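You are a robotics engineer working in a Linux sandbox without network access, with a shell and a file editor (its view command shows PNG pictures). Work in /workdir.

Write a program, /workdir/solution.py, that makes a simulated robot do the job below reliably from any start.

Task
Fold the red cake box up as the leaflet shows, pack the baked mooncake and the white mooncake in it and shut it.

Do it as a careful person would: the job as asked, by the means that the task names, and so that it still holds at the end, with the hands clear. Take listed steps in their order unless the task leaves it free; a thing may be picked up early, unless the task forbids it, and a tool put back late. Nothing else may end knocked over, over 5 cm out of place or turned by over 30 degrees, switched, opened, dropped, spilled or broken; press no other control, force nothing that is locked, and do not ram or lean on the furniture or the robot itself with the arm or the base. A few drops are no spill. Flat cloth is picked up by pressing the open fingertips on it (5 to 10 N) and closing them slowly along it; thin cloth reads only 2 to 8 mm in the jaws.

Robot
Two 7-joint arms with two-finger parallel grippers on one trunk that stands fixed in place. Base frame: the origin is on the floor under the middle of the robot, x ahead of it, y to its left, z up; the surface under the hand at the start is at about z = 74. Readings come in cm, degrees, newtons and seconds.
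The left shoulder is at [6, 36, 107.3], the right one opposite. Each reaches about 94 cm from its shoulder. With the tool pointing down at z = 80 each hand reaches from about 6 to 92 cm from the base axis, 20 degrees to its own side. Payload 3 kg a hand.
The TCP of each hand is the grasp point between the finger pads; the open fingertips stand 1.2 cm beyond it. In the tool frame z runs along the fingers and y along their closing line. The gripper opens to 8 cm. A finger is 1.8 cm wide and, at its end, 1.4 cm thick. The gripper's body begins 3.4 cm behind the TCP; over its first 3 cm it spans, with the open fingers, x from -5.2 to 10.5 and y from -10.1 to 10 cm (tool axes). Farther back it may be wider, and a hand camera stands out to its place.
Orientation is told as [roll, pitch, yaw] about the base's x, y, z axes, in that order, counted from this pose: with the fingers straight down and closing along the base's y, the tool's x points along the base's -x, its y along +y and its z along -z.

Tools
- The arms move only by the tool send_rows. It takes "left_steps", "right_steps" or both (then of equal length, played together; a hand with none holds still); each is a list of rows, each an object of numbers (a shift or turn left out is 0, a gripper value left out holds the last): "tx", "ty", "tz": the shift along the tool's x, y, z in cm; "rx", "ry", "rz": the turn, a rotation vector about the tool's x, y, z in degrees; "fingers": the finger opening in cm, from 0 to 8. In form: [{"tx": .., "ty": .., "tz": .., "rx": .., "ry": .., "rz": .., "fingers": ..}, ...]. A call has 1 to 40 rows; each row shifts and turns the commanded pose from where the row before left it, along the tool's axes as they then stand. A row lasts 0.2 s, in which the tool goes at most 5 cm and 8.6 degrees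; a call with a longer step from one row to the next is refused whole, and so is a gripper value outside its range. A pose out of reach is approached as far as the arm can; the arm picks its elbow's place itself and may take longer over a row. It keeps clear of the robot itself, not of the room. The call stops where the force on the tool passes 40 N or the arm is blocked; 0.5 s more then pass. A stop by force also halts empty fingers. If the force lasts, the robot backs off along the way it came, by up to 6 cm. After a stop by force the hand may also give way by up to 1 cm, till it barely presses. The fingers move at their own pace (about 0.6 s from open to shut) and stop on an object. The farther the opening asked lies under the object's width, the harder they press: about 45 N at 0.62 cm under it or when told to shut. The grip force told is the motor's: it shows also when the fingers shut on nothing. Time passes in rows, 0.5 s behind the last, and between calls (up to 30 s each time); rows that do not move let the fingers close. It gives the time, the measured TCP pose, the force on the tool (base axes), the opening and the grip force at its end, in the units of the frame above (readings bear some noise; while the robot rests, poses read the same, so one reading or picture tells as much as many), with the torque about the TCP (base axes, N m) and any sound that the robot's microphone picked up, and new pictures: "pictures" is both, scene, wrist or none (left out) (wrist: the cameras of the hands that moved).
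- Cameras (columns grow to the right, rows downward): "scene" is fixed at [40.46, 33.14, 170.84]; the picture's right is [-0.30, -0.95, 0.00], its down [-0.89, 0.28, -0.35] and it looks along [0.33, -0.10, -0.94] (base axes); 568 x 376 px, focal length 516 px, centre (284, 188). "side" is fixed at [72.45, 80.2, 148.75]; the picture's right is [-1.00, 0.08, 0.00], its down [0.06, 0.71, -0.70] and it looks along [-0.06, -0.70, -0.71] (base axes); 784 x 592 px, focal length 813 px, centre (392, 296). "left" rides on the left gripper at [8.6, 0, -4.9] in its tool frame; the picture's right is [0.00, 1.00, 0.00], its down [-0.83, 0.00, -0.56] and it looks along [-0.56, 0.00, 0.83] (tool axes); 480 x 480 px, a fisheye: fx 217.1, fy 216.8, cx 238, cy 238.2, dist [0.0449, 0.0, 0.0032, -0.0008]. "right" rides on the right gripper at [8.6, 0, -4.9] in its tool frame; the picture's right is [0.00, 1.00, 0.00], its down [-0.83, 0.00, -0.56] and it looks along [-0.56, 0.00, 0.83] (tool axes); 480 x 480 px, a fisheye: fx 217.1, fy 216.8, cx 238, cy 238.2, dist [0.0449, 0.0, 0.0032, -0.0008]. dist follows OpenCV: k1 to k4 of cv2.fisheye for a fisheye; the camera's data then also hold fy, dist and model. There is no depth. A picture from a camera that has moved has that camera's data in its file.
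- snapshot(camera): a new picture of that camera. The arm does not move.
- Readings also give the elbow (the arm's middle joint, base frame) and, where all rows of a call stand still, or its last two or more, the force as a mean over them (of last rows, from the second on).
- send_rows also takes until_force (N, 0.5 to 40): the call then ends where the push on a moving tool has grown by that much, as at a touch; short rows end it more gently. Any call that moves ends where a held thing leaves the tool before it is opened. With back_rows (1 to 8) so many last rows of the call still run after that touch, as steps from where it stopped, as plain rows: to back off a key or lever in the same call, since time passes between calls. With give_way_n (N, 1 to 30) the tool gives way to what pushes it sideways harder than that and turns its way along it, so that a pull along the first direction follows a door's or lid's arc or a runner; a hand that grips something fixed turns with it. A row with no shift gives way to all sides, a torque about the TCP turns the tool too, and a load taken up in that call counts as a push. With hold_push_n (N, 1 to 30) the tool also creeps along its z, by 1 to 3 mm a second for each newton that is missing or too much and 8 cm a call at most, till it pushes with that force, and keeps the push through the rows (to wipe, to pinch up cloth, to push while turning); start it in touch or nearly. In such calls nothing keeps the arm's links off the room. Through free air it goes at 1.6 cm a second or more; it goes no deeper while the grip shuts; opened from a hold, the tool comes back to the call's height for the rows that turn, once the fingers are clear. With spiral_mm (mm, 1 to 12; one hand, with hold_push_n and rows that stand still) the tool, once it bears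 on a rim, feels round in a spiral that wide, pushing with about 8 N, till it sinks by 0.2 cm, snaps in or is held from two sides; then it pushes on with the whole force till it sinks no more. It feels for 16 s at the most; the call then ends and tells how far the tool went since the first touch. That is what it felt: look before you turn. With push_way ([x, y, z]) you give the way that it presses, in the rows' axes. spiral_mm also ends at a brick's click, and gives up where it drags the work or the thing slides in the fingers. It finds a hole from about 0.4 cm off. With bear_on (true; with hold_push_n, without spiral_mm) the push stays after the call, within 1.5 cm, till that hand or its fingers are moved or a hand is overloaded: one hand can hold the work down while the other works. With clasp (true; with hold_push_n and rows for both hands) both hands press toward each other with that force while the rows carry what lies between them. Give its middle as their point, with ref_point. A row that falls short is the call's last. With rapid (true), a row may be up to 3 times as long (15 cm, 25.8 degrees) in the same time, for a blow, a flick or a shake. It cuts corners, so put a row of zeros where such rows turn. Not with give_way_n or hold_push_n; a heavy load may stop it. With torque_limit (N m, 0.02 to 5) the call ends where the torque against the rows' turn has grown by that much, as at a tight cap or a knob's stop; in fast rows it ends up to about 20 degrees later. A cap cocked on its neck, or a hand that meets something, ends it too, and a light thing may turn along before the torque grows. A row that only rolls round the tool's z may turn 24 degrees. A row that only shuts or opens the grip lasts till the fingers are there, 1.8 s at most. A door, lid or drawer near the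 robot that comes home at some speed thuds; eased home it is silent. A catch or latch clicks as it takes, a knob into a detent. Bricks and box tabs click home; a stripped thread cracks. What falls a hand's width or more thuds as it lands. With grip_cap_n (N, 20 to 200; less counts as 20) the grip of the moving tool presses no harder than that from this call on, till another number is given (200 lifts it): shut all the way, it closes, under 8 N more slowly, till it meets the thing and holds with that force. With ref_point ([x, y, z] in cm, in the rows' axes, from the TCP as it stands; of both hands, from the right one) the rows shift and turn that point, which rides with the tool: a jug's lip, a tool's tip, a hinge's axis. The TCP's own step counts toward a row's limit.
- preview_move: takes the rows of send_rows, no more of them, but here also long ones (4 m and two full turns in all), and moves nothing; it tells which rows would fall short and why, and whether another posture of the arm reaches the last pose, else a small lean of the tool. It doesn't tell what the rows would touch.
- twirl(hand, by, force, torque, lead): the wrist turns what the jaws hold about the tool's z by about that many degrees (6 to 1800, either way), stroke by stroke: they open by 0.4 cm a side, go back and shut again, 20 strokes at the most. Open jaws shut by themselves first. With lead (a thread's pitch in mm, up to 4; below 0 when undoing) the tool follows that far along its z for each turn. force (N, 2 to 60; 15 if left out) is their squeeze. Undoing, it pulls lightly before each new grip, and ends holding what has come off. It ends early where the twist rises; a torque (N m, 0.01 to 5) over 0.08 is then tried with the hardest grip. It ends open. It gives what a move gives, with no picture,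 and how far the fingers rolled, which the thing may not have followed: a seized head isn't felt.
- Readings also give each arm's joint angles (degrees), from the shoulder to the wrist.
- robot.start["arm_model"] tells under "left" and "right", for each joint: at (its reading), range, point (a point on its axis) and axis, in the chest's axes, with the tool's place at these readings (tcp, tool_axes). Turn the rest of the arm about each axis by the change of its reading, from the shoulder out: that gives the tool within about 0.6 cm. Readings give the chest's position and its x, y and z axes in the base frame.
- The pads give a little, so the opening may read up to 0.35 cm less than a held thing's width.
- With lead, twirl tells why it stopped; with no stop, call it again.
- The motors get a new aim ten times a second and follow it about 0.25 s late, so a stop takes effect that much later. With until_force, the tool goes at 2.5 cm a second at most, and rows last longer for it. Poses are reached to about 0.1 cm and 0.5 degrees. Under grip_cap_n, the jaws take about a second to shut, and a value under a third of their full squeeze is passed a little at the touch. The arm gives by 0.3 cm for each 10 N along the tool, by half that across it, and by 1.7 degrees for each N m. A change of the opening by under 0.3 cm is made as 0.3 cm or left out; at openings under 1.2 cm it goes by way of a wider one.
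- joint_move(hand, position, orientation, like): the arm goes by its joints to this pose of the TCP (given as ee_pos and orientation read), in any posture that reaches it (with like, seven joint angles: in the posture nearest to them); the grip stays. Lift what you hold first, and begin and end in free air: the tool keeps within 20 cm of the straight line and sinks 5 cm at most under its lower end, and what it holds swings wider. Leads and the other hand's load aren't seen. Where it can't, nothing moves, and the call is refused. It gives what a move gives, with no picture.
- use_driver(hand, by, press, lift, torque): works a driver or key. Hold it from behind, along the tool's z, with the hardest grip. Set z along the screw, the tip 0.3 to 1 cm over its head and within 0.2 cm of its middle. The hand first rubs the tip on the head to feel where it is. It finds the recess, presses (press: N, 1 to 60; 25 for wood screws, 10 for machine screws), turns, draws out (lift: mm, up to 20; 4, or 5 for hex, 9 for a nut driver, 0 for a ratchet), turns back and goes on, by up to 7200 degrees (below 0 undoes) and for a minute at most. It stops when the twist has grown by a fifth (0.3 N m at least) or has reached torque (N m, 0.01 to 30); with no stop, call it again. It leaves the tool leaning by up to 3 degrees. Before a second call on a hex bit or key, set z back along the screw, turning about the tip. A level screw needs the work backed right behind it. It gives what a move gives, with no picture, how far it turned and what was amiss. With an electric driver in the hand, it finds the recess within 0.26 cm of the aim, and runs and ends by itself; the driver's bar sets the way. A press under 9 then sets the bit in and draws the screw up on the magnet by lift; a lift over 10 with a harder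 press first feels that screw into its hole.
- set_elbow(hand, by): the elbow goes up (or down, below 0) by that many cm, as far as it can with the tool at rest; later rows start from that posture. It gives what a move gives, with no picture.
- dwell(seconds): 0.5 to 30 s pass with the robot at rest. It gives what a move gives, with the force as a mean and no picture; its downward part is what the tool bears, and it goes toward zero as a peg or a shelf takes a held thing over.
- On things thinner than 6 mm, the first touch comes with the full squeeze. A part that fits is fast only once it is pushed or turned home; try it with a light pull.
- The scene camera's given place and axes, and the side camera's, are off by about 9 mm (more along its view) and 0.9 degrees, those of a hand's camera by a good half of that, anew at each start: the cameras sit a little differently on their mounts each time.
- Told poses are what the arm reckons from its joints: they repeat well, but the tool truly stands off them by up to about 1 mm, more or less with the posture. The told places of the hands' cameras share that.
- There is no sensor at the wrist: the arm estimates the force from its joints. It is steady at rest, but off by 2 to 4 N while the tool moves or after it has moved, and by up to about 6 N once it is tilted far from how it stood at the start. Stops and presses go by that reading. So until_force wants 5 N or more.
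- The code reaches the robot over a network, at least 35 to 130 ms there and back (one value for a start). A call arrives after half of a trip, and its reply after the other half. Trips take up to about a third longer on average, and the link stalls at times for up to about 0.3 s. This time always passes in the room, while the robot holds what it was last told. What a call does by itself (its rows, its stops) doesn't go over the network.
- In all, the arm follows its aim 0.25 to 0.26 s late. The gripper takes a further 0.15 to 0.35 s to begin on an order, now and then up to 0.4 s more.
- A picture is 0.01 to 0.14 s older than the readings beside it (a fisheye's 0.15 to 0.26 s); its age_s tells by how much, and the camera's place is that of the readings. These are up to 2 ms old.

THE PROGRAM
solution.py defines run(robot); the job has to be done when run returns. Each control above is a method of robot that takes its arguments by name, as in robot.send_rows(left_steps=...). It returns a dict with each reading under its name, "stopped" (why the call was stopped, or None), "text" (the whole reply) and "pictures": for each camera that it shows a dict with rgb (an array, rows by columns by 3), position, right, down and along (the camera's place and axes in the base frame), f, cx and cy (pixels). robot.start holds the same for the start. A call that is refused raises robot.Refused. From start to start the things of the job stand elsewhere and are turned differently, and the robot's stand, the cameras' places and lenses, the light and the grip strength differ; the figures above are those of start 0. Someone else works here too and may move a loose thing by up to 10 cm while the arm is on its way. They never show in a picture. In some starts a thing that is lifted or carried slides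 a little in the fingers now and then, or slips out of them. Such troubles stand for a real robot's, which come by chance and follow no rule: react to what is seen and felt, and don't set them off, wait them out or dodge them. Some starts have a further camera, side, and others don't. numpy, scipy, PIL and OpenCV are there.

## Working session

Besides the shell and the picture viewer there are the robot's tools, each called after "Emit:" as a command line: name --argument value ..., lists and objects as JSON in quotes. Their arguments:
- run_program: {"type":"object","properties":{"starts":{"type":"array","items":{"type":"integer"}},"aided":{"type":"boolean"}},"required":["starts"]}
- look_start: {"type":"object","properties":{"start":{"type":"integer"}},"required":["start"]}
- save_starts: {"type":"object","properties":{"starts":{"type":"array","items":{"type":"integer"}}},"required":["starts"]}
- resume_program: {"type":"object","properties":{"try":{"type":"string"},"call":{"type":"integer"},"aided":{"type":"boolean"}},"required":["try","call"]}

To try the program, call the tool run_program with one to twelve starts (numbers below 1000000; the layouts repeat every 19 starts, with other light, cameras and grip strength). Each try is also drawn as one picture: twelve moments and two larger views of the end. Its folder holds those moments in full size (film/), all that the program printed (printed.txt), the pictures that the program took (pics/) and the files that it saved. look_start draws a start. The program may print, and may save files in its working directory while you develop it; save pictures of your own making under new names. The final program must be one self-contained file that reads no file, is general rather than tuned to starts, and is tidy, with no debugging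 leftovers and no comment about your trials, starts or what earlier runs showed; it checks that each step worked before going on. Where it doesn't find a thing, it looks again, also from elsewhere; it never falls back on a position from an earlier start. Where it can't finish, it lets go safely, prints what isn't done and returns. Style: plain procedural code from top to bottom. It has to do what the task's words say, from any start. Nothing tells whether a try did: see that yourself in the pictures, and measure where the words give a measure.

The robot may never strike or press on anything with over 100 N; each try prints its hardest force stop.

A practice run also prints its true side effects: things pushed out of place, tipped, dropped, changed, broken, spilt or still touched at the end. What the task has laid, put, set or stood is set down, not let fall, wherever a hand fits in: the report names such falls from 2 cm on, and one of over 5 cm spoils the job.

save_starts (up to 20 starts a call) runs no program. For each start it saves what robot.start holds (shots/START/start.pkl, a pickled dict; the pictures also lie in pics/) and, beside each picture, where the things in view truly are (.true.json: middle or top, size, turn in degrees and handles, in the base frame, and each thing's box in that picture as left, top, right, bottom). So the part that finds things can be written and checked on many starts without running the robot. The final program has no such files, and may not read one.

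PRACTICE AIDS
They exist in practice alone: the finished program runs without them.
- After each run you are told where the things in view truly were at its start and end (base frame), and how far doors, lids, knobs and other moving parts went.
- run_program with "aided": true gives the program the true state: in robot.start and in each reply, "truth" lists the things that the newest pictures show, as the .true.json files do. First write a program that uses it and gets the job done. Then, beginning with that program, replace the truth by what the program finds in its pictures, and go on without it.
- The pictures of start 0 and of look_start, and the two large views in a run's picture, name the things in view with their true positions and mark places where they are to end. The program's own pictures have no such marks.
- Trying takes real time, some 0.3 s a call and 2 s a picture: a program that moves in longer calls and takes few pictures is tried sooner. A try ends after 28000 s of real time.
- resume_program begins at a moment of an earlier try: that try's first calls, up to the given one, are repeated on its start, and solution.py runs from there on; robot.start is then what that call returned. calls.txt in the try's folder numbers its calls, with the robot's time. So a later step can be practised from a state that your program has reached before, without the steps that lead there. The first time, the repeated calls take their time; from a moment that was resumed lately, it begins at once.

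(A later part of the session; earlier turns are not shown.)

```bash
cd /workdir; for f in f1 f3 f4 f6 f9 f10; do echo "#### $f"; cat w/$f.py; done
```

```text
#### f1

def run(robot):
    begin(robot); c, u, v = S['box']
    edge = np.array([50, -11.0, 74]); n = np.array([0, 1.0, 0])
    move({h: [(np.array([*S['aim'][h][0][:2], 108]), S['aim'][h][1])] for h in HANDS})
    travel('left', np.array([45, 20, 104.]), stance(v), 3)
    travel('right', at(0, -3, 34), stance(-v), 8)
    hold('right', at(-2, 0), stance(-v, v, 25), 8, 8); st('hold')
    p, R = S['aim']['right']
    turn = rot(Z, -4)
    need = 3.0 - (p - c + (turn @ v) * 13.47 + c - edge) @ n
    go('right', [(p + need * n, turn @ R)], step=0.8); st('drag %.1f' % need)
    go('right', [shifted('right', 2 * Z)])
    c, u, v = true_box()
    hold('right', at(-14.7, -10.3), stance(-v, -v, 15), 8, 20); st('holdB')
    H = at(-3.5, -FLOOR_V, 0.15)
    arc = lambda a: pusher(H, v, 22.12, a, 35, 1.8)
    p, R = arc(-2)
    travel('left', p + 2.5 * v, R, 3)
    go('left', [arc(-2)], step=0.6); st('under')
    for a0, a1 in [(-2, 20), (20, 45), (45, 64)]:
        go('left', [arc(a) for a in np.linspace(a0, a1, 9)[1:]]); st('R %d' % a1)
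    snap()
    go('left', [arc(a) for a in np.linspace(64, 0, 20)[1:]]); st('back')
    go('right', [shifted('right', 3.5 * Z - v)], step=0.4); st('released')
    c, u, v = true_box()
    hold('right', at(0, -5.5), stance(-v, -v, 8), 8, 15); st('hold floor')
    H = at(0, FLOOR_V, 0.15)
    arc = lambda a: pusher(H, v, WALL, a, np.interp(a, [20, 80], [35, 20]))
    p, R = S['aim']['left']
    go('left', [(p + v, R, 6), (arc(0)[0] + v, R, 6)], step=1)
    for a0, a1 in [(0, 45), (45, 90), (90, 135), (135, 165)]:
        go('left', [arc(a) for a in np.linspace(a0, a1, 9)[1:]]); st('A %d' % a1)
    H = at(0, -FLOOR_V, 0.15)
    arc = lambda a: pusher(H, -v, WALL, a, np.interp(a, [20, 80], [18, 20]), np.interp(a, [20, 45], [0.9, 1.6]))
    p, R = arc(22)
    travel('right', p - 1.5 * v, R, 6, 7); st('at B')
    for a0, a1 in [(20, 45), (45, 90), (90, 135), (135, 165)]:
        go('right', [arc(a) for a in np.linspace(a0, a1, 9)[1:]]); st('B %d' % a1)
    snap()
    move({h: [pusher(at(0, SIGN[h] * FLOOR_V, 0.15), SIGN[h] * v, WALL, a, 20) for a in np.linspace(160, 65, 14)] for h in HANDS}); st('open')
    move({h: [shifted(h, 10 * Z)] for h in HANDS}); st('up')
    snap()
#### f3

def run(robot):
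    begin(robot); c, u, v = S['box']; print(c, u)
    go('left', [shifted('left', np.array([0, 16., 4]))])
    grip_wall('right', at(-3.8, -FLOOR_V, 0.15), 88, -u, 20, press=0); st('grip')
    turn = 90 - np.degrees(np.arctan2(u[1], u[0]))
    slide_box('right', np.array([50, -19.0, 74]), turn); st('slid')
    go('right', [shifted('right', -0.4 * Z)], step=0.3); st('pressed')
    snap()
    c, u, v = true_box()
    P = lambda *a: roller(*a, 3.0, v)
    p, R, w = P(19.5, -2.7, 40, 3)
    travel('left', p, R, w)
    go('left', [P(17.0, -2.7, 40, 3)], step=0.8); st('under')
    for k in [(16.5, 0, 40, 3), (15.2, 2.6, 40, 3), (13.3, 4.7, 40, 3), (10.1, 6.3, 40, 3), (7.3, 6.3, 40, 3), (4.5, 6.0, 40, 3)]:
        go('left', [P(*k)], step=0.7); st(str(k))
    snap()
    for k in [(3.6, 5.2, 38, 4.05), (3.4, 4.5, 32, 4.0)]:
        go('left', [P(*k)], step=0.3); st(str(k))
    snap()
    let_go('right'); go('right', [shifted('right', 6 * Z - 8 * u)]); st('free')
    for k in [(3.5, 3.7, 24, 3.6), (4.0, 2.8, 15, 2.9), (4.8, 2.2, 7, 2.0), (5.5, 2.0, 0, 1.3)]:
        go('left', [P(*k)], step=0.3, turn=3); st(str(k))
    snap()
    go('left', [P(5.65, 2.0, 0, 1.3)[:2] + (0,)] * 6, grip_cap_n=40); st('pinch')
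    let_go('left'); st('let go')
    go('left', [shifted('left', 6 * Z + 6 * u)])
    snap()
#### f4

def run(robot):
    begin(robot); c, u, v = true_box(); st('start')
    S['aim']['right'] = measured('right')
    P = lambda *a: roller(*a, 3.0, v)
    for k in [(3.2, 3.0, 15, 3.7), (3.4, 2.0, 7, 3.45), (3.9, 1.3, 0, 2.9), (4.3, 1.1, 0, 2.5), (4.7, 1.1, 0, 2.1), (5.1, 1.1, 0, 1.7), (5.5, 1.1, 0, 1.3)]:
        go('left', [P(*k)] * 3, step=0.3, turn=3, grip_cap_n=200); st(str(k))
    go('left', [P(5.7, 1.1, 0, 1.1)[:2] + (0,)] * 6); st('pinch')
    snap()
    for k in [(5.7, 1.2, 6, 1.1), (5.7, 1.3, 12, 1.1), (5.7, 1.1, 0, 1.1)]:
        go('left', [P(*k)[:2]] * 3, step=0.3, turn=2); st(str(k))
    let_go('left'); st('let go')
    go('left', [shifted('left', 6 * Z + 6 * u)])
    snap()
#### f6

def run(robot):
    begin(robot); c, u, v = true_box(); st('start')
    R = stance(v)
    travel('left', at(5.6, 0, 7.5), R, 0)
    go('left', [(at(5.6, 0, 5.9), R)], step=0.4); st('press'); print({k: x for k, x in S['reply'].items() if k not in ('text', 'truth', 'pictures') and not k.startswith(('left', 'right', 'chest'))})
    go('left', [shifted('left', 6 * Z), shifted('left', 10 * Z + 20 * u)])
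    c, u, v = true_box()
    grip_wall('right', at(-2, -FLOOR_V, 0.15), 90, -u, 0, press=0); st('grip')
    slide_box('right', np.array([59, -11 - WING_V, 74]), -np.degrees(np.arctan2(u[1], u[0]))); st('slid')
    let_go('right'); c, u, v = true_box()
    hold('right', at(-18, -4.5), stance(-v, -v, 8), 6, 15); st('hold lid')
    H = at(WING_U, WING_V, 0.15)
    arc = lambda a: pusher(H, v, SKIRT, a, np.interp(a, [20, 80], [35, 20]), np.interp(a, [60, 120], [1.6, 1.2]))
    p, R = arc(-2)
    travel('left', p + 2 * v, R, 2.5)
    go('left', [arc(-2)], step=0.6); st('under')
    for a0, a1 in [(0, 45), (45, 90), (90, 135), (135, 150), (150, 165), (165, 175)]:
        go('left', [arc(a) for a in np.linspace(a0, a1, 7)[1:]]); st('A %d' % a1)
    H = at(WING_U, -WING_V, 0.15)
    arc = lambda a: pusher(H, -v, SKIRT, a, np.interp(a, [20, 80], [18, 20]), np.interp(a, [20, 45], [0.8, 1.2]))
    p, R = arc(22)
    travel('right', p - 1.5 * v, R, 2.5, 7); st('at B')
    for a0, a1 in [(20, 45), (45, 90), (90, 135), (135, 165)]:
        go('right', [arc(a) for a in np.linspace(a0, a1, 7)[1:]]); st('B %d' % a1)
    snap()
    move({h: [pusher(at(WING_U, SIGN[h] * WING_V, 0.15), SIGN[h] * v, SKIRT, a, 20, 1.2) for a in np.linspace(160, 75, 12)] for h in HANDS}); st('open')
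    move({h: [shifted(h, 10 * Z + SIGN[h] * 4 * v)] for h in HANDS}); st('up')
    snap()
#### f9

def run(robot):
    begin(robot); c, u, v = true_box()
    H = at(WING_U, WING_V, 0.15)
    go('left', [pusher(H, v, SKIRT, a, 20) for a in np.linspace(110, 40, 8)])
    move({h: [shifted(h, 10 * Z + SIGN[h] * 4 * v)] for h in HANDS}); st('up')
    go('left', [shifted('left', np.array([4, 25, 6.]))])
    c, u, v = true_box()
    grip_wall('right', at(0, -FLOOR_V, 0.15), 90, -u, 0, press=0); st('grip')
    slide_box('right', np.array([50, -16., 74]), 45)
    slide_box('right', np.array([42, -16., 74]), 45); st('slid')
    slide_box('right', np.array([37, -16., 74]), 45)
    slide_box('right', np.array([37, -19.2, 74]), 45); st('slid')
    let_go('right'); c, u, v = true_box(); n = -v
    hold('right', at(-18, 4.5), stance(-n, -n, 15), 5, 15); st('hold lid'); arms()
    H = at(WING_U, -WING_V, 0.15)
    arc = lambda a: pusher(H, n, SKIRT, a, np.interp(a, [20, 80], [35, 20]), np.interp(a, [60, 120], [1.6, 1.2]))
    p, R = arc(10)
    travel('left', p + 2 * n, R, 2.5)
    for a0, a1 in [(10, 90), (90, 135), (135, 150), (150, 165), (165, 175)]:
        if not go('left', [arc(a) for a in np.linspace(a0, a1, 7)[1:]]): st(); arms(); return
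        st('A %d' % a1)
    arms()
    H = at(WING_U, WING_V, 0.15)
    arc = lambda a: pusher(H, -n, SKIRT, a, np.interp(a, [20, 80], [18, 20]), np.interp(a, [20, 45], [0.8, 1.2]))
    p, R = arc(35)
    travel('right', p - 1.5 * n, R, 2.5, 7); st('at B')
    for a0, a1 in [(35, 90), (90, 135), (135, 165)]:
        if not go('right', [arc(a) for a in np.linspace(a0, a1, 7)[1:]]): st(); arms(); return
        st('B %d' % a1)
    snap(); arms()
    move({h: [pusher(at(WING_U, -SIGN[h] * WING_V, 0.15), SIGN[h] * n, SKIRT, a, 20, 1.2) for a in np.linspace(160, 75, 12)] for h in HANDS}); st('open')
    move({h: [shifted(h, 10 * Z + SIGN[h] * 4 * n)] for h in HANDS}); st('up')
    snap()
#### f10

def fold(hand, hinge, out, a0, a1, lean0=35, grab0=1.6, tag=''):
    arc = lambda a: pusher(hinge, out, SKIRT, a, np.interp(a, [20, 80], [lean0, 20]), np.interp(a, [20, 60, 120], [grab0, 1.4, 1.2]))
    ok = go(hand, [arc(a) for a in np.linspace(a0, a1, int(abs(a1 - a0) / 8) + 2)[1:]]); st('%s %d' % (tag, a1))
    if not ok: arms()
    return arc

def run(robot):
    begin(robot); c, u, v = true_box(); n = -v
    go('right', [shifted('right', 1.5 * Z)]); go('right', [shifted('right', 6 * Z - 10 * n)])
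    fold('left', at(WING_U, -WING_V, 0.15), n, 165, 80)
    hold('left', at(-18, -4.8), stance(n, n, 8), 5, 15, 7.5); st('hold lid')
    H = at(WING_U, WING_V, 0.15)
    p, R = pusher(H, -n, SKIRT, 35, 18, 0.9)
    travel('right', p - 1.5 * n, R, 2.5, 7); st('at B')
    for a0, a1 in [(35, 90), (90, 135), (135, 175), (175, 80)]: fold('right', H, -n, a0, a1, 18, 0.8, 'B')
    move({h: [shifted(h, 8 * Z)] for h in HANDS}); st('up')
    go('left', [shifted('left', np.array([0, 22, 4.]))])
    c, u, v = true_box()
    grip_wall('right', at(0, -FLOOR_V, 0.15), 90, u, 0, press=0); st('grip')
    slide_box('right', np.array([44, -30., 74]), 30)
    slide_box('right', np.array([52, -35.7, 74]), 60); st('slid')
    let_go('right'); c, u, v = true_box()
    hold('right', at(-12.5, 0), stance(u, u, 15), 7, 15); st('hold lid'); arms()
    H = at(FLAP_U, 0, 0.15)
    p, R = pusher(H, -u, SKIRT, -2, 35, 1.6)
    travel('left', p - 2 * u, R, 5); go('left', [(p, R)], step=0.6); st('under')
    for a0, a1 in [(0, 45), (45, 90), (90, 135), (135, 155), (155, 175)]: fold('left', H, -u, a0, a1, tag='F')
    snap()
    fold('left', H, -u, 170, 80, tag='F')
    move({h: [shifted(h, 8 * Z + SIGN[h] * -3 * u)] for h in HANDS}); st('up')
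    snap()
```

```bash
cd /workdir; for f in h2 h3 f16 f18 f20 f22 f23; do echo "#### $f"; cat w/$f.py; done
```

```text
#### h2

def nudge(out, a, z, lean, across=0.0):
    R = stance(out, out, lean)
    return at(a, across, z) - TIP * R[:, 2] + FINGER_HALF * R[:, 0], R

def lid_pose(b, l, lean, d):
    c, u, v = S['box']
    return pusher(at(-FLOOR_U - WALL * cos(b), 0, 0.15 + WALL * sin(b)), -u, d, b + l, lean, 0)

def peg(end, side, angle, R, radius=3.3):
    c, u, v = S['box']
    along, normal = end * u * cos(angle) - side * v * sin(angle), end * u * sin(angle) + side * v * cos(angle)
    gap = CARD / 2 + FINGER_HALF * abs(normal @ u) + 1.8 * abs(normal @ v)
    return at(end * EAR_U, side * FLOOR_V, 3.0) + radius * along + gap * normal - TIP * R[:, 2], R


def flap_pose(l, f, lean=48, r=2.8):
    c, u, v = S['box']
    hinge = np.array([-FLOOR_U + 12.29 * sin(l), 4.97 + 12.29 * cos(l)])
    a = 90 - l - f
    edge = hinge + r * np.array([cos(a), sin(a)]) + (0.15 + 2 * FINGER_HALF * max(0, sin(a + 90 - lean))) * np.array([-sin(a), cos(a)])
    return nudge(u, *edge, lean)


def lift_pose(b, l, lean=48, f=50):
    c, u, v = S['box']
    hinge = at(-FLOOR_U - WALL * cos(b) - 12.29 * cos(b + l), 0, 0.15 + WALL * sin(b) + 12.29 * sin(b + l))
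    return pusher(hinge, -u, 2.0, b + l + f, lean, 0)

#### h3

def backer(b, l, lean, d):
    """The pose at which the corner of the hand's body bears on the lid's outside, d from its hinge."""
    c, u, v = S['box']
    R = stance(-u, -u, lean)
    t = b + l
    corner = at(-FLOOR_U - WALL * cos(b) - d * cos(t) - 0.15 * sin(t), 0, 0.15 + WALL * sin(b) + d * sin(t) - 0.15 * cos(t))
    return corner - R @ [-5.1, 0, -4.55], R

def backed(l, lean=0.0, gap=0.05):
    """The fingers stand against the back wall's top edge while the body's corner holds the lid at that angle."""
    d = (4.23 - (0.15 + gap) * cos(lean) + 0.15 * cos(l + lean)) / sin(l + lean)
    return backer(90, l, lean, d)
#### f16

def nudge(out, a, z, lean, across=0.0):
    R = stance(out, out, lean)
    return at(a, across, z) - TIP * R[:, 2] + FINGER_HALF * R[:, 0], R

def lid_pose(b, l, lean, d):
    c, u, v = S['box']
    return pusher(at(-FLOOR_U - WALL * cos(b), 0, 0.15 + WALL * sin(b)), -u, d, b + l, lean, 0)

def peg(end, side, angle, R, radius=3.3):
    c, u, v = S['box']
    along, normal = end * u * cos(angle) - side * v * sin(angle), end * u * sin(angle) + side * v * cos(angle)
    gap = CARD / 2 + FINGER_HALF * abs(normal @ u) + 1.8 * abs(normal @ v)
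    return at(end * EAR_U, side * FLOOR_V, 3.0) + radius * along + gap * normal - TIP * R[:, 2], R


def flap_pose(l, f, lean=48, r=2.8):
    c, u, v = S['box']
    hinge = np.array([-FLOOR_U + 12.29 * sin(l), 4.97 + 12.29 * cos(l)])
    a = 90 - l - f
    edge = hinge + r * np.array([cos(a), sin(a)]) + (0.15 + 2 * FINGER_HALF * max(0, sin(a + 90 - lean))) * np.array([-sin(a), cos(a)])
    return nudge(u, *edge, lean)

def run(robot):
    begin(robot); c, u, v = true_box()
    hold('right', at(-13.8, 0), stance(u, u, 20), 7, 25); st('hold lid')
    H = at(FLAP_U, 0, 0.15)
    arc = lambda a: pusher(H, -u, SKIRT, a, np.interp(a, [15, 45, 90, 150], [35, 12, 15, 45]), np.interp(a, [0, 20, 75, 100, 135, 170], [1.7, 0.8, 1.5, 1.3, 1.0, 0.3]))
    p, R = arc(-2)
    travel('left', p - 2 * u, R, 5); go('left', [(p, R)], step=0.6)
    for a0, a1 in [(0, 95), (95, 35)]:
        ok = go('left', [arc(a) for a in np.linspace(a0, a1, int(abs(a1 - a0) / 8) + 2)[1:]]); st('F %d' % a1)
    move({h: [shifted(h, 8 * Z + SIGN[h] * -3 * u)] for h in HANDS})
    go('left', [shifted('left', np.array([0, 22, 4.]))])
    c, u, v = true_box()
    grip_wall('right', at(0, FLOOR_V, 0.15), 90, -u, 0, press=0)
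    slide_box('right', np.array([49, -19., 74]), 0)
    let_go('right'); c, u, v = true_box()
    hold('right', at(6.4, 0, 4.8), stance(u, u, 45), 8, 20, 10); st('hold wall')
    R = stance(-u, -u, 5)
    for side in (1, -1):
        travel('left', peg(-1, side, 68, R)[0], R, 0, 8.5)
        go('left', [peg(-1, side, a, R) for a in np.r_[np.linspace(68, 178, 12), np.linspace(170, 75, 8)]] + [(peg(-1, side, 75, R)[0] + 4 * Z, R)]); st('rest')
    p, R = nudge(-u, -22.4, -1.6, 48)
    travel('left', p - 3 * u, R, 6); go('left', [(p, R)], step=0.6)
    go('left', [lid_pose(b, min(b, 10), 48, 10.5) for b in np.linspace(0, 40, 9)], step=0.8); st('40')
    for k in [(55, 8, 48, 10), (75, 10, 48, 9), (88, 12, 48, 7), (90, 20, 48, 6), (90, 33, 45, 5.5)]:
        go('left', [lid_pose(*k)], step=0.6); st(str(k))
        if np.linalg.norm(force('left')) > 20: return
    go('right', [shifted('right', 0.8 * Z), nudge(u, 7.0, 6.5, 45), nudge(u, 7.0, 4.3, 45)], step=0.7); st('stop')
    for k in [(90, 50, 40, 5.5), (90, 65, 35, 5.5)]:
        go('left', [lid_pose(*k)], step=0.6); st(str(k))
    snap()
    go('right', [nudge(u, 10, 4.3, 45), nudge(u, 10, 11.3, 48), flap_pose(64, 35)], step=1.5); st('over flap')
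    for f in (60, 80, 95, 108):
        go('right', [flap_pose(64, f)], step=0.4); st('R %d' % f)
    snap()
    for k, r in [((90, 71, 35, 5.5), (5.2, 6.8)), ((90, 75, 35, 5.5), (5.3, 6.6)), ((90, 78, 35, 5.5), (5.4, 6.6))]:
        move({'left': [lid_pose(*k)], 'right': [nudge(u, *r, 48)]}, step=0.3); st(str(k))
    go('right', [nudge(u, 8, 6.8, 48), nudge(u, 8, 4.3, 48), nudge(u, 7.0, 4.3, 48)], step=0.7); st('stop')
    for k in [(90, 85, 35, 5.5), (90, 90, 35, 5.5), (90, 95, 35, 5.5)]:
        go('left', [lid_pose(*k)], step=0.3); st(str(k))
        if np.linalg.norm(force('left')) > 20: break
    for k in [0.5, 1, 5]:
        go('left', [shifted('left', k * (Z - u))], step=0.5); st('up')
    go('right', [shifted('right', 3 * u + 8 * Z)]); st('R off')
    for i in range(3):
        S['reply'] = robot.dwell(seconds=10); snap(); st('dwell')
#### f18

def nudge(out, a, z, lean, across=0.0):
    R = stance(out, out, lean)
    return at(a, across, z) - TIP * R[:, 2] + FINGER_HALF * R[:, 0], R

def lid_pose(b, l, lean, d):
    c, u, v = S['box']
    return pusher(at(-FLOOR_U - WALL * cos(b), 0, 0.15 + WALL * sin(b)), -u, d, b + l, lean, 0)

def peg(end, side, angle, R, radius=3.3):
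    c, u, v = S['box']
    along, normal = end * u * cos(angle) - side * v * sin(angle), end * u * sin(angle) + side * v * cos(angle)
    gap = CARD / 2 + FINGER_HALF * abs(normal @ u) + 1.8 * abs(normal @ v)
    return at(end * EAR_U, side * FLOOR_V, 3.0) + radius * along + gap * normal - TIP * R[:, 2], R


def flap_pose(l, f, lean=48, r=2.8):
    c, u, v = S['box']
    hinge = np.array([-FLOOR_U + 12.29 * sin(l), 4.97 + 12.29 * cos(l)])
    a = 90 - l - f
    edge = hinge + r * np.array([cos(a), sin(a)]) + (0.15 + 2 * FINGER_HALF * max(0, sin(a + 90 - lean))) * np.array([-sin(a), cos(a)])
    return nudge(u, *edge, lean)


def lift_pose(b, l, lean=48, f=50):
    c, u, v = S['box']
    hinge = at(-FLOOR_U - WALL * cos(b) - 12.29 * cos(b + l), 0, 0.15 + WALL * sin(b) + 12.29 * sin(b + l))
    return pusher(hinge, -u, 2.0, b + l + f, lean, 0)

def run(robot):
    begin(robot); c, u, v = true_box()
    hold('right', at(6.3, 0, 4.8), stance(u, u, 45), 8, 20, 10); st('hold wall')
    R = stance(-u, -u, 5)
    for side in (1, -1):
        travel('left', peg(-1, side, 68, R)[0], R, 0, 8.5)
        go('left', [peg(-1, side, a, R) for a in np.r_[np.linspace(68, 180, 12), 180, 180]]); st('max')
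        go('left', [peg(-1, side, a, R) for a in np.linspace(170, 75, 8)] + [(peg(-1, side, 75, R)[0] + 4 * Z, R)]); st('rest')
    p, R = lift_pose(-2, 0)
    travel('left', p - 3.5 * u, R, 6); go('left', [(p, R)], step=1); st('under')
    for b0, b1 in [(0, 30), (30, 60), (60, 90)]:
        go('left', [lift_pose(b, min(b, 12)) for b in np.linspace(b0, b1, 9)[1:]], step=1.5); st('lift %d' % b1)
    snap()
    go('left', [lift_pose(b, 10) for b in np.linspace(90, 25, 14)[1:]], step=2); st('back')
    go('left', [shifted('left', -8 * u)])
    go('right', [shifted('right', 2 * Z), shifted('right', 8 * Z + 2 * u)]); st('free')
    snap()
    cake = np.array(S['T']['white mooncake']['centre'])
    R = stance([-1, 0, 0])
    p = cake + (1.2 - 0.1) * Z
    travel('right', p + 4 * Z, R, 7.5, 12); go('right', [(p, R)], step=1.5)
    for w in [5.8, 5.5, 6.0, 5.4, 6.0, 5.3, 6.0, 5.2]:
        go('right', [(p, R, w)] * 5); r = S['reply']
        print(w, r['right_grip_width'], r['right_gripper_force'], force('right'), S['T']['white mooncake']['centre'], extra(r))
        if r['right_gripper_force'] > 4: break
    go('right', [(p + 4 * Z, R)], step=1); r = S['reply'] = robot.dwell(seconds=1); snap('right')
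    print(r['right_grip_width'], r['right_gripper_force'], force('right'), S['T']['white mooncake'], extra(r))
#### f20

def nudge(out, a, z, lean, across=0.0):
    R = stance(out, out, lean)
    return at(a, across, z) - TIP * R[:, 2] + FINGER_HALF * R[:, 0], R

def lid_pose(b, l, lean, d):
    c, u, v = S['box']
    return pusher(at(-FLOOR_U - WALL * cos(b), 0, 0.15 + WALL * sin(b)), -u, d, b + l, lean, 0)

def peg(end, side, angle, R, radius=3.3):
    c, u, v = S['box']
    along, normal = end * u * cos(angle) - side * v * sin(angle), end * u * sin(angle) + side * v * cos(angle)
    gap = CARD / 2 + FINGER_HALF * abs(normal @ u) + 1.8 * abs(normal @ v)
    return at(end * EAR_U, side * FLOOR_V, 3.0) + radius * along + gap * normal - TIP * R[:, 2], R


def flap_pose(l, f, lean=48, r=2.8):
    c, u, v = S['box']
    hinge = np.array([-FLOOR_U + 12.29 * sin(l), 4.97 + 12.29 * cos(l)])
    a = 90 - l - f
    edge = hinge + r * np.array([cos(a), sin(a)]) + (0.15 + 2 * FINGER_HALF * max(0, sin(a + 90 - lean))) * np.array([-sin(a), cos(a)])
    return nudge(u, *edge, lean)


def lift_pose(b, l, lean=48, f=50):
    c, u, v = S['box']
    hinge = at(-FLOOR_U - WALL * cos(b) - 12.29 * cos(b + l), 0, 0.15 + WALL * sin(b) + 12.29 * sin(b + l))
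    return pusher(hinge, -u, 2.0, b + l + f, lean, 0)


def cake(name):
    r = S['reply']; t = S['T'][name]
    print('   ', name, t['centre'], t['tilt'], r['right_grip_width'], r['right_gripper_force'], extra(r))

def run(robot):
    begin(robot); c, u, v = true_box(); snap()
    m = np.array(S['T']['baked mooncake']['centre'])
    R = stance([-1, 0, 0], [-1, 0, 0], 20)
    p = m + 0.1 * Z - 0.75 * R[:, 2]
    travel('right', p - 4 * R[:, 2], R, 7.5, 12); go('right', [(p, R)], step=1.5)
    for w in [5.8, 5.15]:
        go('right', [(p, R, w)] * 6); cake('baked mooncake')
    go('right', [(p + 4 * Z, R)], step=1); snap('right'); cake('baked mooncake')
    R = stance([-1, 0, 0], [-1, 0, 0], 8)
    p = at(-0.17, 3.5, 0.3 + 1.3 + 0.55) - 0.75 * R[:, 2]
    go('right', [shifted('right', 4 * Z), (p + 8 * Z, R), (p + 0.5 * Z, R)], step=2.5); go('right', [(p - 0.2 * Z, R)], step=0.3); st('set'); snap(); cake('baked mooncake')
    go('right', [(p, R, 6.1)] * 4); go('right', [(p + 8 * Z, R)], step=2); snap(); cake('baked mooncake')
    c, u, v = true_box()
    hold('right', at(6.8 + 0.6 * cos(30), 0, 4.97 - 0.6 * sin(30) - CARD), stance(u, u, 30), 8, 15, 10); st('hold corner')
    def shove(b, l):
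        a, z = -FLOOR_U - WALL * cos(b) - 10.6 * cos(b + l) - 0.15 * sin(b + l), 0.15 + WALL * sin(b) + 10.6 * sin(b + l) - 0.15 * cos(b + l)
        return nudge(-u, a + 0.52, z - 6.3, 48)
    p, R = shove(24, 0)
    travel('left', p - 5 * u, R, 6); go('left', [(p, R)], step=1.5)
    for b0, b1 in [(24, 50), (50, 78)]:
        go('left', [shove(b, 6) for b in np.linspace(b0, b1, 7)[1:]], step=1.2); st('shove %d' % b1)
    for k in [(88, 10, 48, 4.8), (90, 20, 48, 5.2), (90, 30, 45, 5.5)]:
        go('left', [lid_pose(*k)], step=1); st(str(k))
        if np.linalg.norm(force('left')) > 20: return
    go('right', [nudge(u, 6.3, 5.1, 35), nudge(u, 6.85, 4.9, 42), nudge(u, 6.85, 4.3, 45)], step=0.4, turn=4); st('stop')
    for k in [(90, 50, 40, 5.5), (90, 65, 35, 5.5)]:
        go('left', [lid_pose(*k)], step=0.6); st(str(k))
    snap()
    go('right', [nudge(u, 10, 4.3, 45), nudge(u, 10, 11.3, 48), flap_pose(64, 35)], step=1.5); st('over flap')
    for f in (60, 80, 95, 108):
        go('right', [flap_pose(64, f)], step=0.4); st('R %d' % f)
    snap()
    for k, r in [((90, 71, 35, 5.5), (5.2, 6.8)), ((90, 75, 35, 5.5), (5.3, 6.6)), ((90, 78, 35, 5.5), (5.4, 6.6))]:
        move({'left': [lid_pose(*k)], 'right': [nudge(u, *r, 48)]}, step=0.3); st(str(k))
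    go('right', [nudge(u, 8, 6.8, 48), nudge(u, 8, 4.3, 48), nudge(u, 7.0, 4.3, 48)], step=0.7); st('stop')
    for k in [(90, 85, 35, 5.5), (90, 90, 35, 5.5), (90, 95, 35, 5.5)]:
        go('left', [lid_pose(*k)], step=0.3); st(str(k))
        if np.linalg.norm(force('left')) > 20: break
    for k in [0.5, 1, 5]:
        go('left', [shifted('left', k * (Z - u))], step=0.5); st('up')
    go('right', [shifted('right', 3 * u + 8 * Z)]); st('R off')
    for i in range(3):
        S['reply'] = robot.dwell(seconds=10); snap(); st('dwell')
#### f22

def nudge(out, a, z, lean, across=0.0):
    R = stance(out, out, lean)
    return at(a, across, z) - TIP * R[:, 2] + FINGER_HALF * R[:, 0], R

def lid_pose(b, l, lean, d):
    c, u, v = S['box']
    return pusher(at(-FLOOR_U - WALL * cos(b), 0, 0.15 + WALL * sin(b)), -u, d, b + l, lean, 0)

def peg(end, side, angle, R, radius=3.3):
    c, u, v = S['box']
    along, normal = end * u * cos(angle) - side * v * sin(angle), end * u * sin(angle) + side * v * cos(angle)
    gap = CARD / 2 + FINGER_HALF * abs(normal @ u) + 1.8 * abs(normal @ v)
    return at(end * EAR_U, side * FLOOR_V, 3.0) + radius * along + gap * normal - TIP * R[:, 2], R


def flap_pose(l, f, lean=48, r=2.8):
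    c, u, v = S['box']
    hinge = np.array([-FLOOR_U + 12.29 * sin(l), 4.97 + 12.29 * cos(l)])
    a = 90 - l - f
    edge = hinge + r * np.array([cos(a), sin(a)]) + (0.15 + 2 * FINGER_HALF * max(0, sin(a + 90 - lean))) * np.array([-sin(a), cos(a)])
    return nudge(u, *edge, lean)


def lift_pose(b, l, lean=48, f=50):
    c, u, v = S['box']
    hinge = at(-FLOOR_U - WALL * cos(b) - 12.29 * cos(b + l), 0, 0.15 + WALL * sin(b) + 12.29 * sin(b + l))
    return pusher(hinge, -u, 2.0, b + l + f, lean, 0)


def backer(b, l, lean, d):
    """The pose at which the corner of the hand's body bears on the lid's outside, d from its hinge."""
    c, u, v = S['box']
    R = stance(-u, -u, lean)
    t = b + l
    corner = at(-FLOOR_U - WALL * cos(b) - d * cos(t) - 0.15 * sin(t), 0, 0.15 + WALL * sin(b) + d * sin(t) - 0.15 * cos(t))
    return corner - R @ [-5.2, 0, -3.4], R

def backed(l, lean=0.0, gap=0.1):
    d = (4.33 * cos(lean) - 4.6 * sin(lean) - 0.15 - gap + 0.15 * cos(l)) / sin(l)
    return backer(90, l, lean, d)

def run(robot):
    begin(robot); c, u, v = true_box()
    hold('right', at(6.8 + 0.6 * cos(30), 0, 4.97 - 0.6 * sin(30) - CARD), stance(u, u, 30), 8, 15, 10); st('hold corner')
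    p, R = backer(28, 0, 52, 6)
    travel('left', p - 5 * u, R, 6); go('left', [(p, R)], step=1.5)
    for b0, b1 in [(28, 60), (60, 90)]:
        go('left', [backer(b, 3, np.interp(b, [40, 90], [52, 20]), 6) for b in np.linspace(b0, b1, 7)[1:]], step=1.2); st('shove %d' % b1)
    for k in [backer(90, 20, 12, 6), backer(90, 32, 8, 5.8), backed(42, 5)]:
        go('left', [k], step=0.6); st('L')
        if np.linalg.norm(force('left')) > 20: return
    go('right', [nudge(u, 6.6, 5.1, 35), nudge(u, 6.9, 4.9, 42), nudge(u, 6.85, 4.0, 45)], step=0.4, turn=4); st('stop')
    for k in [backed(52, 3), backed(63)]:
        go('left', [k], step=0.4); st('L')
    snap()
    go('right', [nudge(u, 10.5, 4.3, 45), nudge(u, 10.5, 11.3, 55), flap_pose(63, 32, 55, 2.4)], step=1.5); st('over flap')
    for f0, f1 in [(32, 60), (60, 80), (80, 95), (95, 107)]:
        go('right', [flap_pose(63, f, np.interp(f, [60, 107], [55, 18]), 2.4) for f in np.linspace(f0, f1, 5)[1:]], step=0.4, turn=4); st('R %d' % f1)
    snap()
    for l, f in [(67, 107), (71, 105), (75, 102)]:
        move({'left': [backed(l)], 'right': [flap_pose(l, f, 18, 2.4)]}, step=0.3); st(str(l))
    go('left', [backed(80)], step=0.3); st('80')
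    go('right', [shifted('right', 2.5 * u + 0.5 * Z)], step=0.5); st('off')
    snap()
    go('right', [shifted('right', 3 * Z), nudge(u, 4.0, 9, 25)]); 
    for z in (6.5, 5.8, 5.4):
        go('right', [nudge(u, 4.0, z, 25)], step=0.4); st('press')
        if force('right')[2] > 12: break
    go('right', [shifted('right', 0.6 * Z)], step=0.3); st('up')
    go('right', [shifted('right', 6 * Z + 3 * u)], step=1); st('R off')
    go('left', [shifted('left', 3 * Z)], step=0.5); st('L up')
    go('left', [shifted('left', 8 * Z - 8 * u)]); st('L off')
    for i in range(2):
        S['reply'] = robot.dwell(seconds=10); snap(); st('dwell')
#### f23

def nudge(out, a, z, lean, across=0.0):
    R = stance(out, out, lean)
    return at(a, across, z) - TIP * R[:, 2] + FINGER_HALF * R[:, 0], R

def lid_pose(b, l, lean, d):
    c, u, v = S['box']
    return pusher(at(-FLOOR_U - WALL * cos(b), 0, 0.15 + WALL * sin(b)), -u, d, b + l, lean, 0)

def peg(end, side, angle, R, radius=3.3):
    c, u, v = S['box']
    along, normal = end * u * cos(angle) - side * v * sin(angle), end * u * sin(angle) + side * v * cos(angle)
    gap = CARD / 2 + FINGER_HALF * abs(normal @ u) + 1.8 * abs(normal @ v)
    return at(end * EAR_U, side * FLOOR_V, 3.0) + radius * along + gap * normal - TIP * R[:, 2], R


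def flap_pose(l, f, lean=48, r=2.8):
    c, u, v = S['box']
    hinge = np.array([-FLOOR_U + 12.29 * sin(l), 4.97 + 12.29 * cos(l)])
    a = 90 - l - f
    edge = hinge + r * np.array([cos(a), sin(a)]) + (0.15 + 2 * FINGER_HALF * max(0, sin(a + 90 - lean))) * np.array([-sin(a), cos(a)])
    return nudge(u, *edge, lean)


def lift_pose(b, l, lean=48, f=50):
    c, u, v = S['box']
    hinge = at(-FLOOR_U - WALL * cos(b) - 12.29 * cos(b + l), 0, 0.15 + WALL * sin(b) + 12.29 * sin(b + l))
    return pusher(hinge, -u, 2.0, b + l + f, lean, 0)


def backer(b, l, lean, d):
    """The pose at which the corner of the hand's body bears on the lid's outside, d from its hinge."""
    c, u, v = S['box']
    R = stance(-u, -u, lean)
    t = b + l
    corner = at(-FLOOR_U - WALL * cos(b) - d * cos(t) - 0.15 * sin(t), 0, 0.15 + WALL * sin(b) + d * sin(t) - 0.15 * cos(t))
    return corner - R @ [-5.1, 0, -4.55], R

def backed(l, lean=0.0, gap=0.05):
    """The fingers stand against the back wall's top edge while the body's corner holds the lid at that angle."""
    d = (4.23 - (0.15 + gap) * cos(lean) + 0.15 * cos(l + lean)) / sin(l + lean)
    return backer(90, l, lean, d)

def run(robot):
    begin(robot); c, u, v = true_box(); S['box'] = c - 0.2 * u, u, v
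    for k in [backed(42), backed(52), backed(63, -3)]:
        go('left', [k], step=0.4); st('L')
    snap()
    go('right', [nudge(u, 10.5, 4.3, 45), nudge(u, 10.5, 11.3, 55), flap_pose(63, 32, 55, 2.4)], step=1.5); st('over flap')
    for f0, f1 in [(32, 60), (60, 80), (80, 95), (95, 108)]:
        go('right', [flap_pose(63, f, np.interp(f, [60, 107], [55, 22]), 2.4) for f in np.linspace(f0, f1, 5)[1:]], step=0.4, turn=4); st('R %d' % f1)
    snap()
    for l, f in [(67, 108), (71, 106), (75, 103)]:
        move({'left': [backed(l, -6)], 'right': [flap_pose(l, f, 22, 2.4)]}, step=0.3); st(str(l))
    go('left', [backed(78, -7)], step=0.3); st('78')
    go('right', [shifted('right', 2.5 * u + 0.5 * Z)], step=0.5); st('off')
    snap()
    go('right', [shifted('right', 3 * Z), nudge(u, 3.8, 9, 25)]); 
    for z in (6.8, 6.1, 5.7):
        go('right', [nudge(u, 3.8, z, 25)], step=0.4); st('press')
        if force('right')[2] > 12: break
    go('right', [shifted('right', 0.6 * Z)], step=0.3); st('up')
    go('right', [shifted('right', 6 * Z + 3 * u)], step=1); st('R off')
    go('left', [shifted('left', 3 * Z)], step=0.5); st('L up')
    go('left', [shifted('left', 8 * Z - 8 * u)]); st('L off')
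    for i in range(2):
        S['reply'] = robot.dwell(seconds=10); snap(); st('dwell')
```

```bash
cd /workdir; cat w/vt.py w/t2.py w/t4.py w/common.py w/g1.py w/mont.py; ls runs | tail -20; cat runs/042_start0/printed.txt | head -30
```

```text
import sys,glob,json,time; sys.path.insert(0,'/workdir/w')
from common import truth,start
for f in ('a_head','b_see'): exec(open(f'/workdir/s/{f}.py').read())
np.set_printoptions(precision=2,suppress=True,linewidth=200)
def load(f):
    p=json.load(open(f[:-3]+'json')); p={k:(np.array(x) if isinstance(x,list) else x) for k,x in p.items()}
    p['rgb']=cv2.imread(f)[:,:,::-1].copy(); p['camera']=f.split('_')[-1][:-4]; return p
FLAT={**{k:0.0 for k in PANELS},'x':0,'y':0,'yaw':0}
S.update(table=74.0,mounts={})
exec(open('/workdir/w/vt.py').read())
import pickle
out={}
for i in range(10):
    S['mounts']={}
    fs=sorted(f for f in glob.glob(f'/workdir/runs/042_start{i}/pics/*.png') if 'scene' not in f and 'side' not in f and '000_right' not in f)
    V=[load(f) for f in fs]; t=time.time()
    o,s=search_box(V[1],FLAT,(55,0)); t1=time.time()-t
    s,q=fit_box(V,s,cameras=HANDS,reaches=(2,1.5,0.8,0.4,0.4))
    b=truth(i)['red cake box']
    print(i,'%.2f %.2f'%(o,q),np.array([s['x']-b['centre'][0],s['y']-b['centre'][1],wrap(s['yaw']-b['yaw']+90)]),S['mounts']['left'],S['mounts']['right'],'%.1f %.1f'%(t1,time.time()-t))
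    out[i]=(s,dict(S['mounts']))
pickle.dump(out,open('/workdir/w/cal.pkl','wb'))
exec(open('/workdir/w/vt.py').read())
import pickle,collections
cal=pickle.load(open('/workdir/w/cal.pkl','rb'))
acc=collections.defaultdict(list)
P0=model(FLAT)[1]
for i in range(10):
    s,S['mounts']=cal[i]
    fs=sorted(f for f in glob.glob(f'/workdir/runs/042_start{i}/pics/*.png') if '000_' not in f and 'scene' not in f)
    for f in fs:
        V=load(f); idx,n,rays,_=edge_marks(V,s,0.5); o,A=eye(V)
        r=np.sum((shadow(o,o+rays@A.T)-shadow(o,model(s)[1][idx]))*n,1)
        for j,x in zip(idx,r): acc[(round(P0[j,0],1),round(abs(P0[j,1]),1))].append(x)
print(' '.join('%.1f,%.1f:%+.0f'%(*k,100*np.median(v)) for k,v in sorted(acc.items())[::2] if len(v)>20))
import json,pickle,numpy as np,cv2
def truth(i):
    T={}
    for c in ['scene','side','left','right']:
        try:
            for t in json.load(open(f'/workdir/shots/{i}/pics/000_{c}.true.json'))['things']: T[t['name']]=t
        except FileNotFoundError: pass
    return T
def start(i): return pickle.load(open(f'/workdir/shots/{i}/start.pkl','rb'))
def project(p,X):
    X=np.asarray(X,float)-np.asarray(p['position'])
    x,y,z=X@np.asarray(p['right']),X@np.asarray(p['down']),X@np.asarray(p['along'])
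    if p.get('model')=='fisheye':
        r=np.hypot(x,y)+1e-9; th=np.arctan2(r,z); k=p['dist']
        d=th*(1+k[0]*th**2+k[1]*th**4+k[2]*th**6+k[3]*th**8)
        return np.stack([p['cx']+p['f']*d*x/r,p['cy']+p['fy']*d*y/r],-1)
    return np.stack([p['cx']+p['f']*x/z,p['cy']+p.get('fy',p['f'])*y/z],-1)

def run(robot):
    begin(robot); c, u, v = S['box']
    mid = c - 5 * u
    mid[0] = min(mid[0], 56)
    move({h: [(np.array([*S['aim'][h][0][:2], 108]), S['aim'][h][1])] for h in HANDS})
    park = {h: np.array([42, mid[1] + SIGN[h] * 34, 110.]) for h in HANDS}
    move({h: [(park[h], DOWN)] for h in HANDS})
    for h in HANDS:
        for az in (180, 180 - 90 * SIGN[h], 180 - 180 * SIGN[h] + 20 * SIGN[h]):
            reach = mid[:2] - [6, 36 * SIGN[h]]
            a = az + np.degrees(np.arctan2(reach[1], reach[0]))
            d = np.array([cos(a), sin(a), 0])
            ok = go(h, route(h, mid + 4 * d + 30 * Z, stance(d), 8, 30))
            snap(h); print(h, az, ok, S['reply']['clock']); arms()
        go(h, route(h, park[h], DOWN, 8, 30))
    snap('scene')
import sys, glob, cv2, numpy as np
run = glob.glob('/workdir/runs/%s*' % sys.argv[1])[0]
box = [int(x) for x in sys.argv[2].split(',')] if len(sys.argv) > 2 and ',' in sys.argv[2] else None
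pat = sys.argv[3] if len(sys.argv) > 3 else 'side'
fs = sorted(glob.glob(run + '/pics/*%s.png' % pat))
ims = []
for f in fs[-6:]:
    im = cv2.imread(f)
    if box: im = im[box[1]:box[3], box[0]:box[2]]
    s = 520 / im.shape[1]; im = cv2.resize(im, None, fx=s, fy=s, interpolation=cv2.INTER_CUBIC)
    cv2.putText(im, f.split('/')[-1], (5, 20), 0, 0.6, (0, 255, 255), 2); ims.append(im)
while len(ims) % 3 and len(ims) > 3: ims.append(ims[0] * 0)
out = np.vstack([np.hstack(ims[i:i + 3]) for i in range(0, len(ims), 3)])
cv2.imwrite('/workdir/w/v.png', out)
032_start13
033_start13
034_start13
035_start13
036_start13
037_start13
038_start13
039_start13
040_start13
041_start13
042_start0
042_start1
042_start2
042_start3
042_start4
042_start5
042_start6
042_start7
042_start8
042_start9
left 180 True 5.2
     left [  6   1  24 122   0  57   0] elbow [ 13  32 139] wrist [ 45  13 125] swivel 0
     right [ 22 -34  -7 146  -4  67  17] elbow [ -3 -41 138] wrist [ 34 -30 131] swivel 5
left 90 True 8.2
     left [  2   8  25 114  -4  59 -91] elbow [ 18  32 137] wrist [ 50  14 125] swivel 4
     right [ 22 -34  -7 146  -4  67  17] elbow [ -3 -41 138] wrist [ 34 -30 131] swivel 5
left 20 True 10.9
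     left [   0   16   32  105   -9   62 -155] elbow [ 21  32 136] wrist [ 53  11 125] swivel 9
     right [ 22 -34  -7 146  -4  67  17] elbow [ -3 -41 138] wrist [ 34 -30 131] swivel 5
right 180 True 19.4
     left [-33 -38  22 147  14  69 -20] elbow [ -3  26 137] wrist [ 34  37 131] swivel -18
     right [ 36  13   5 106  -1  61   1] elbow [ 18 -27 136] wrist [ 46  -2 125] swivel 1
right 270 True 23.3
     left [-33 -38  22 147  14  69 -20] elbow [ -3  26 137] wrist [ 34  37 131] swivel -18
     right [ 25  21  14  95  -6  64 -90] elbow [ 22 -26 134] wrist [ 52  -2 125] swivel 5
right 340 True 25.9
     left [-33 -38  22 147  14  69 -20] elbow [ -3  26 137] wrist [ 34  37 131] swivel -18
     right [  22   29   22   84  -12   69 -155] elbow [ 25 -25 131] wrist [ 54   2 125] swivel 11
```

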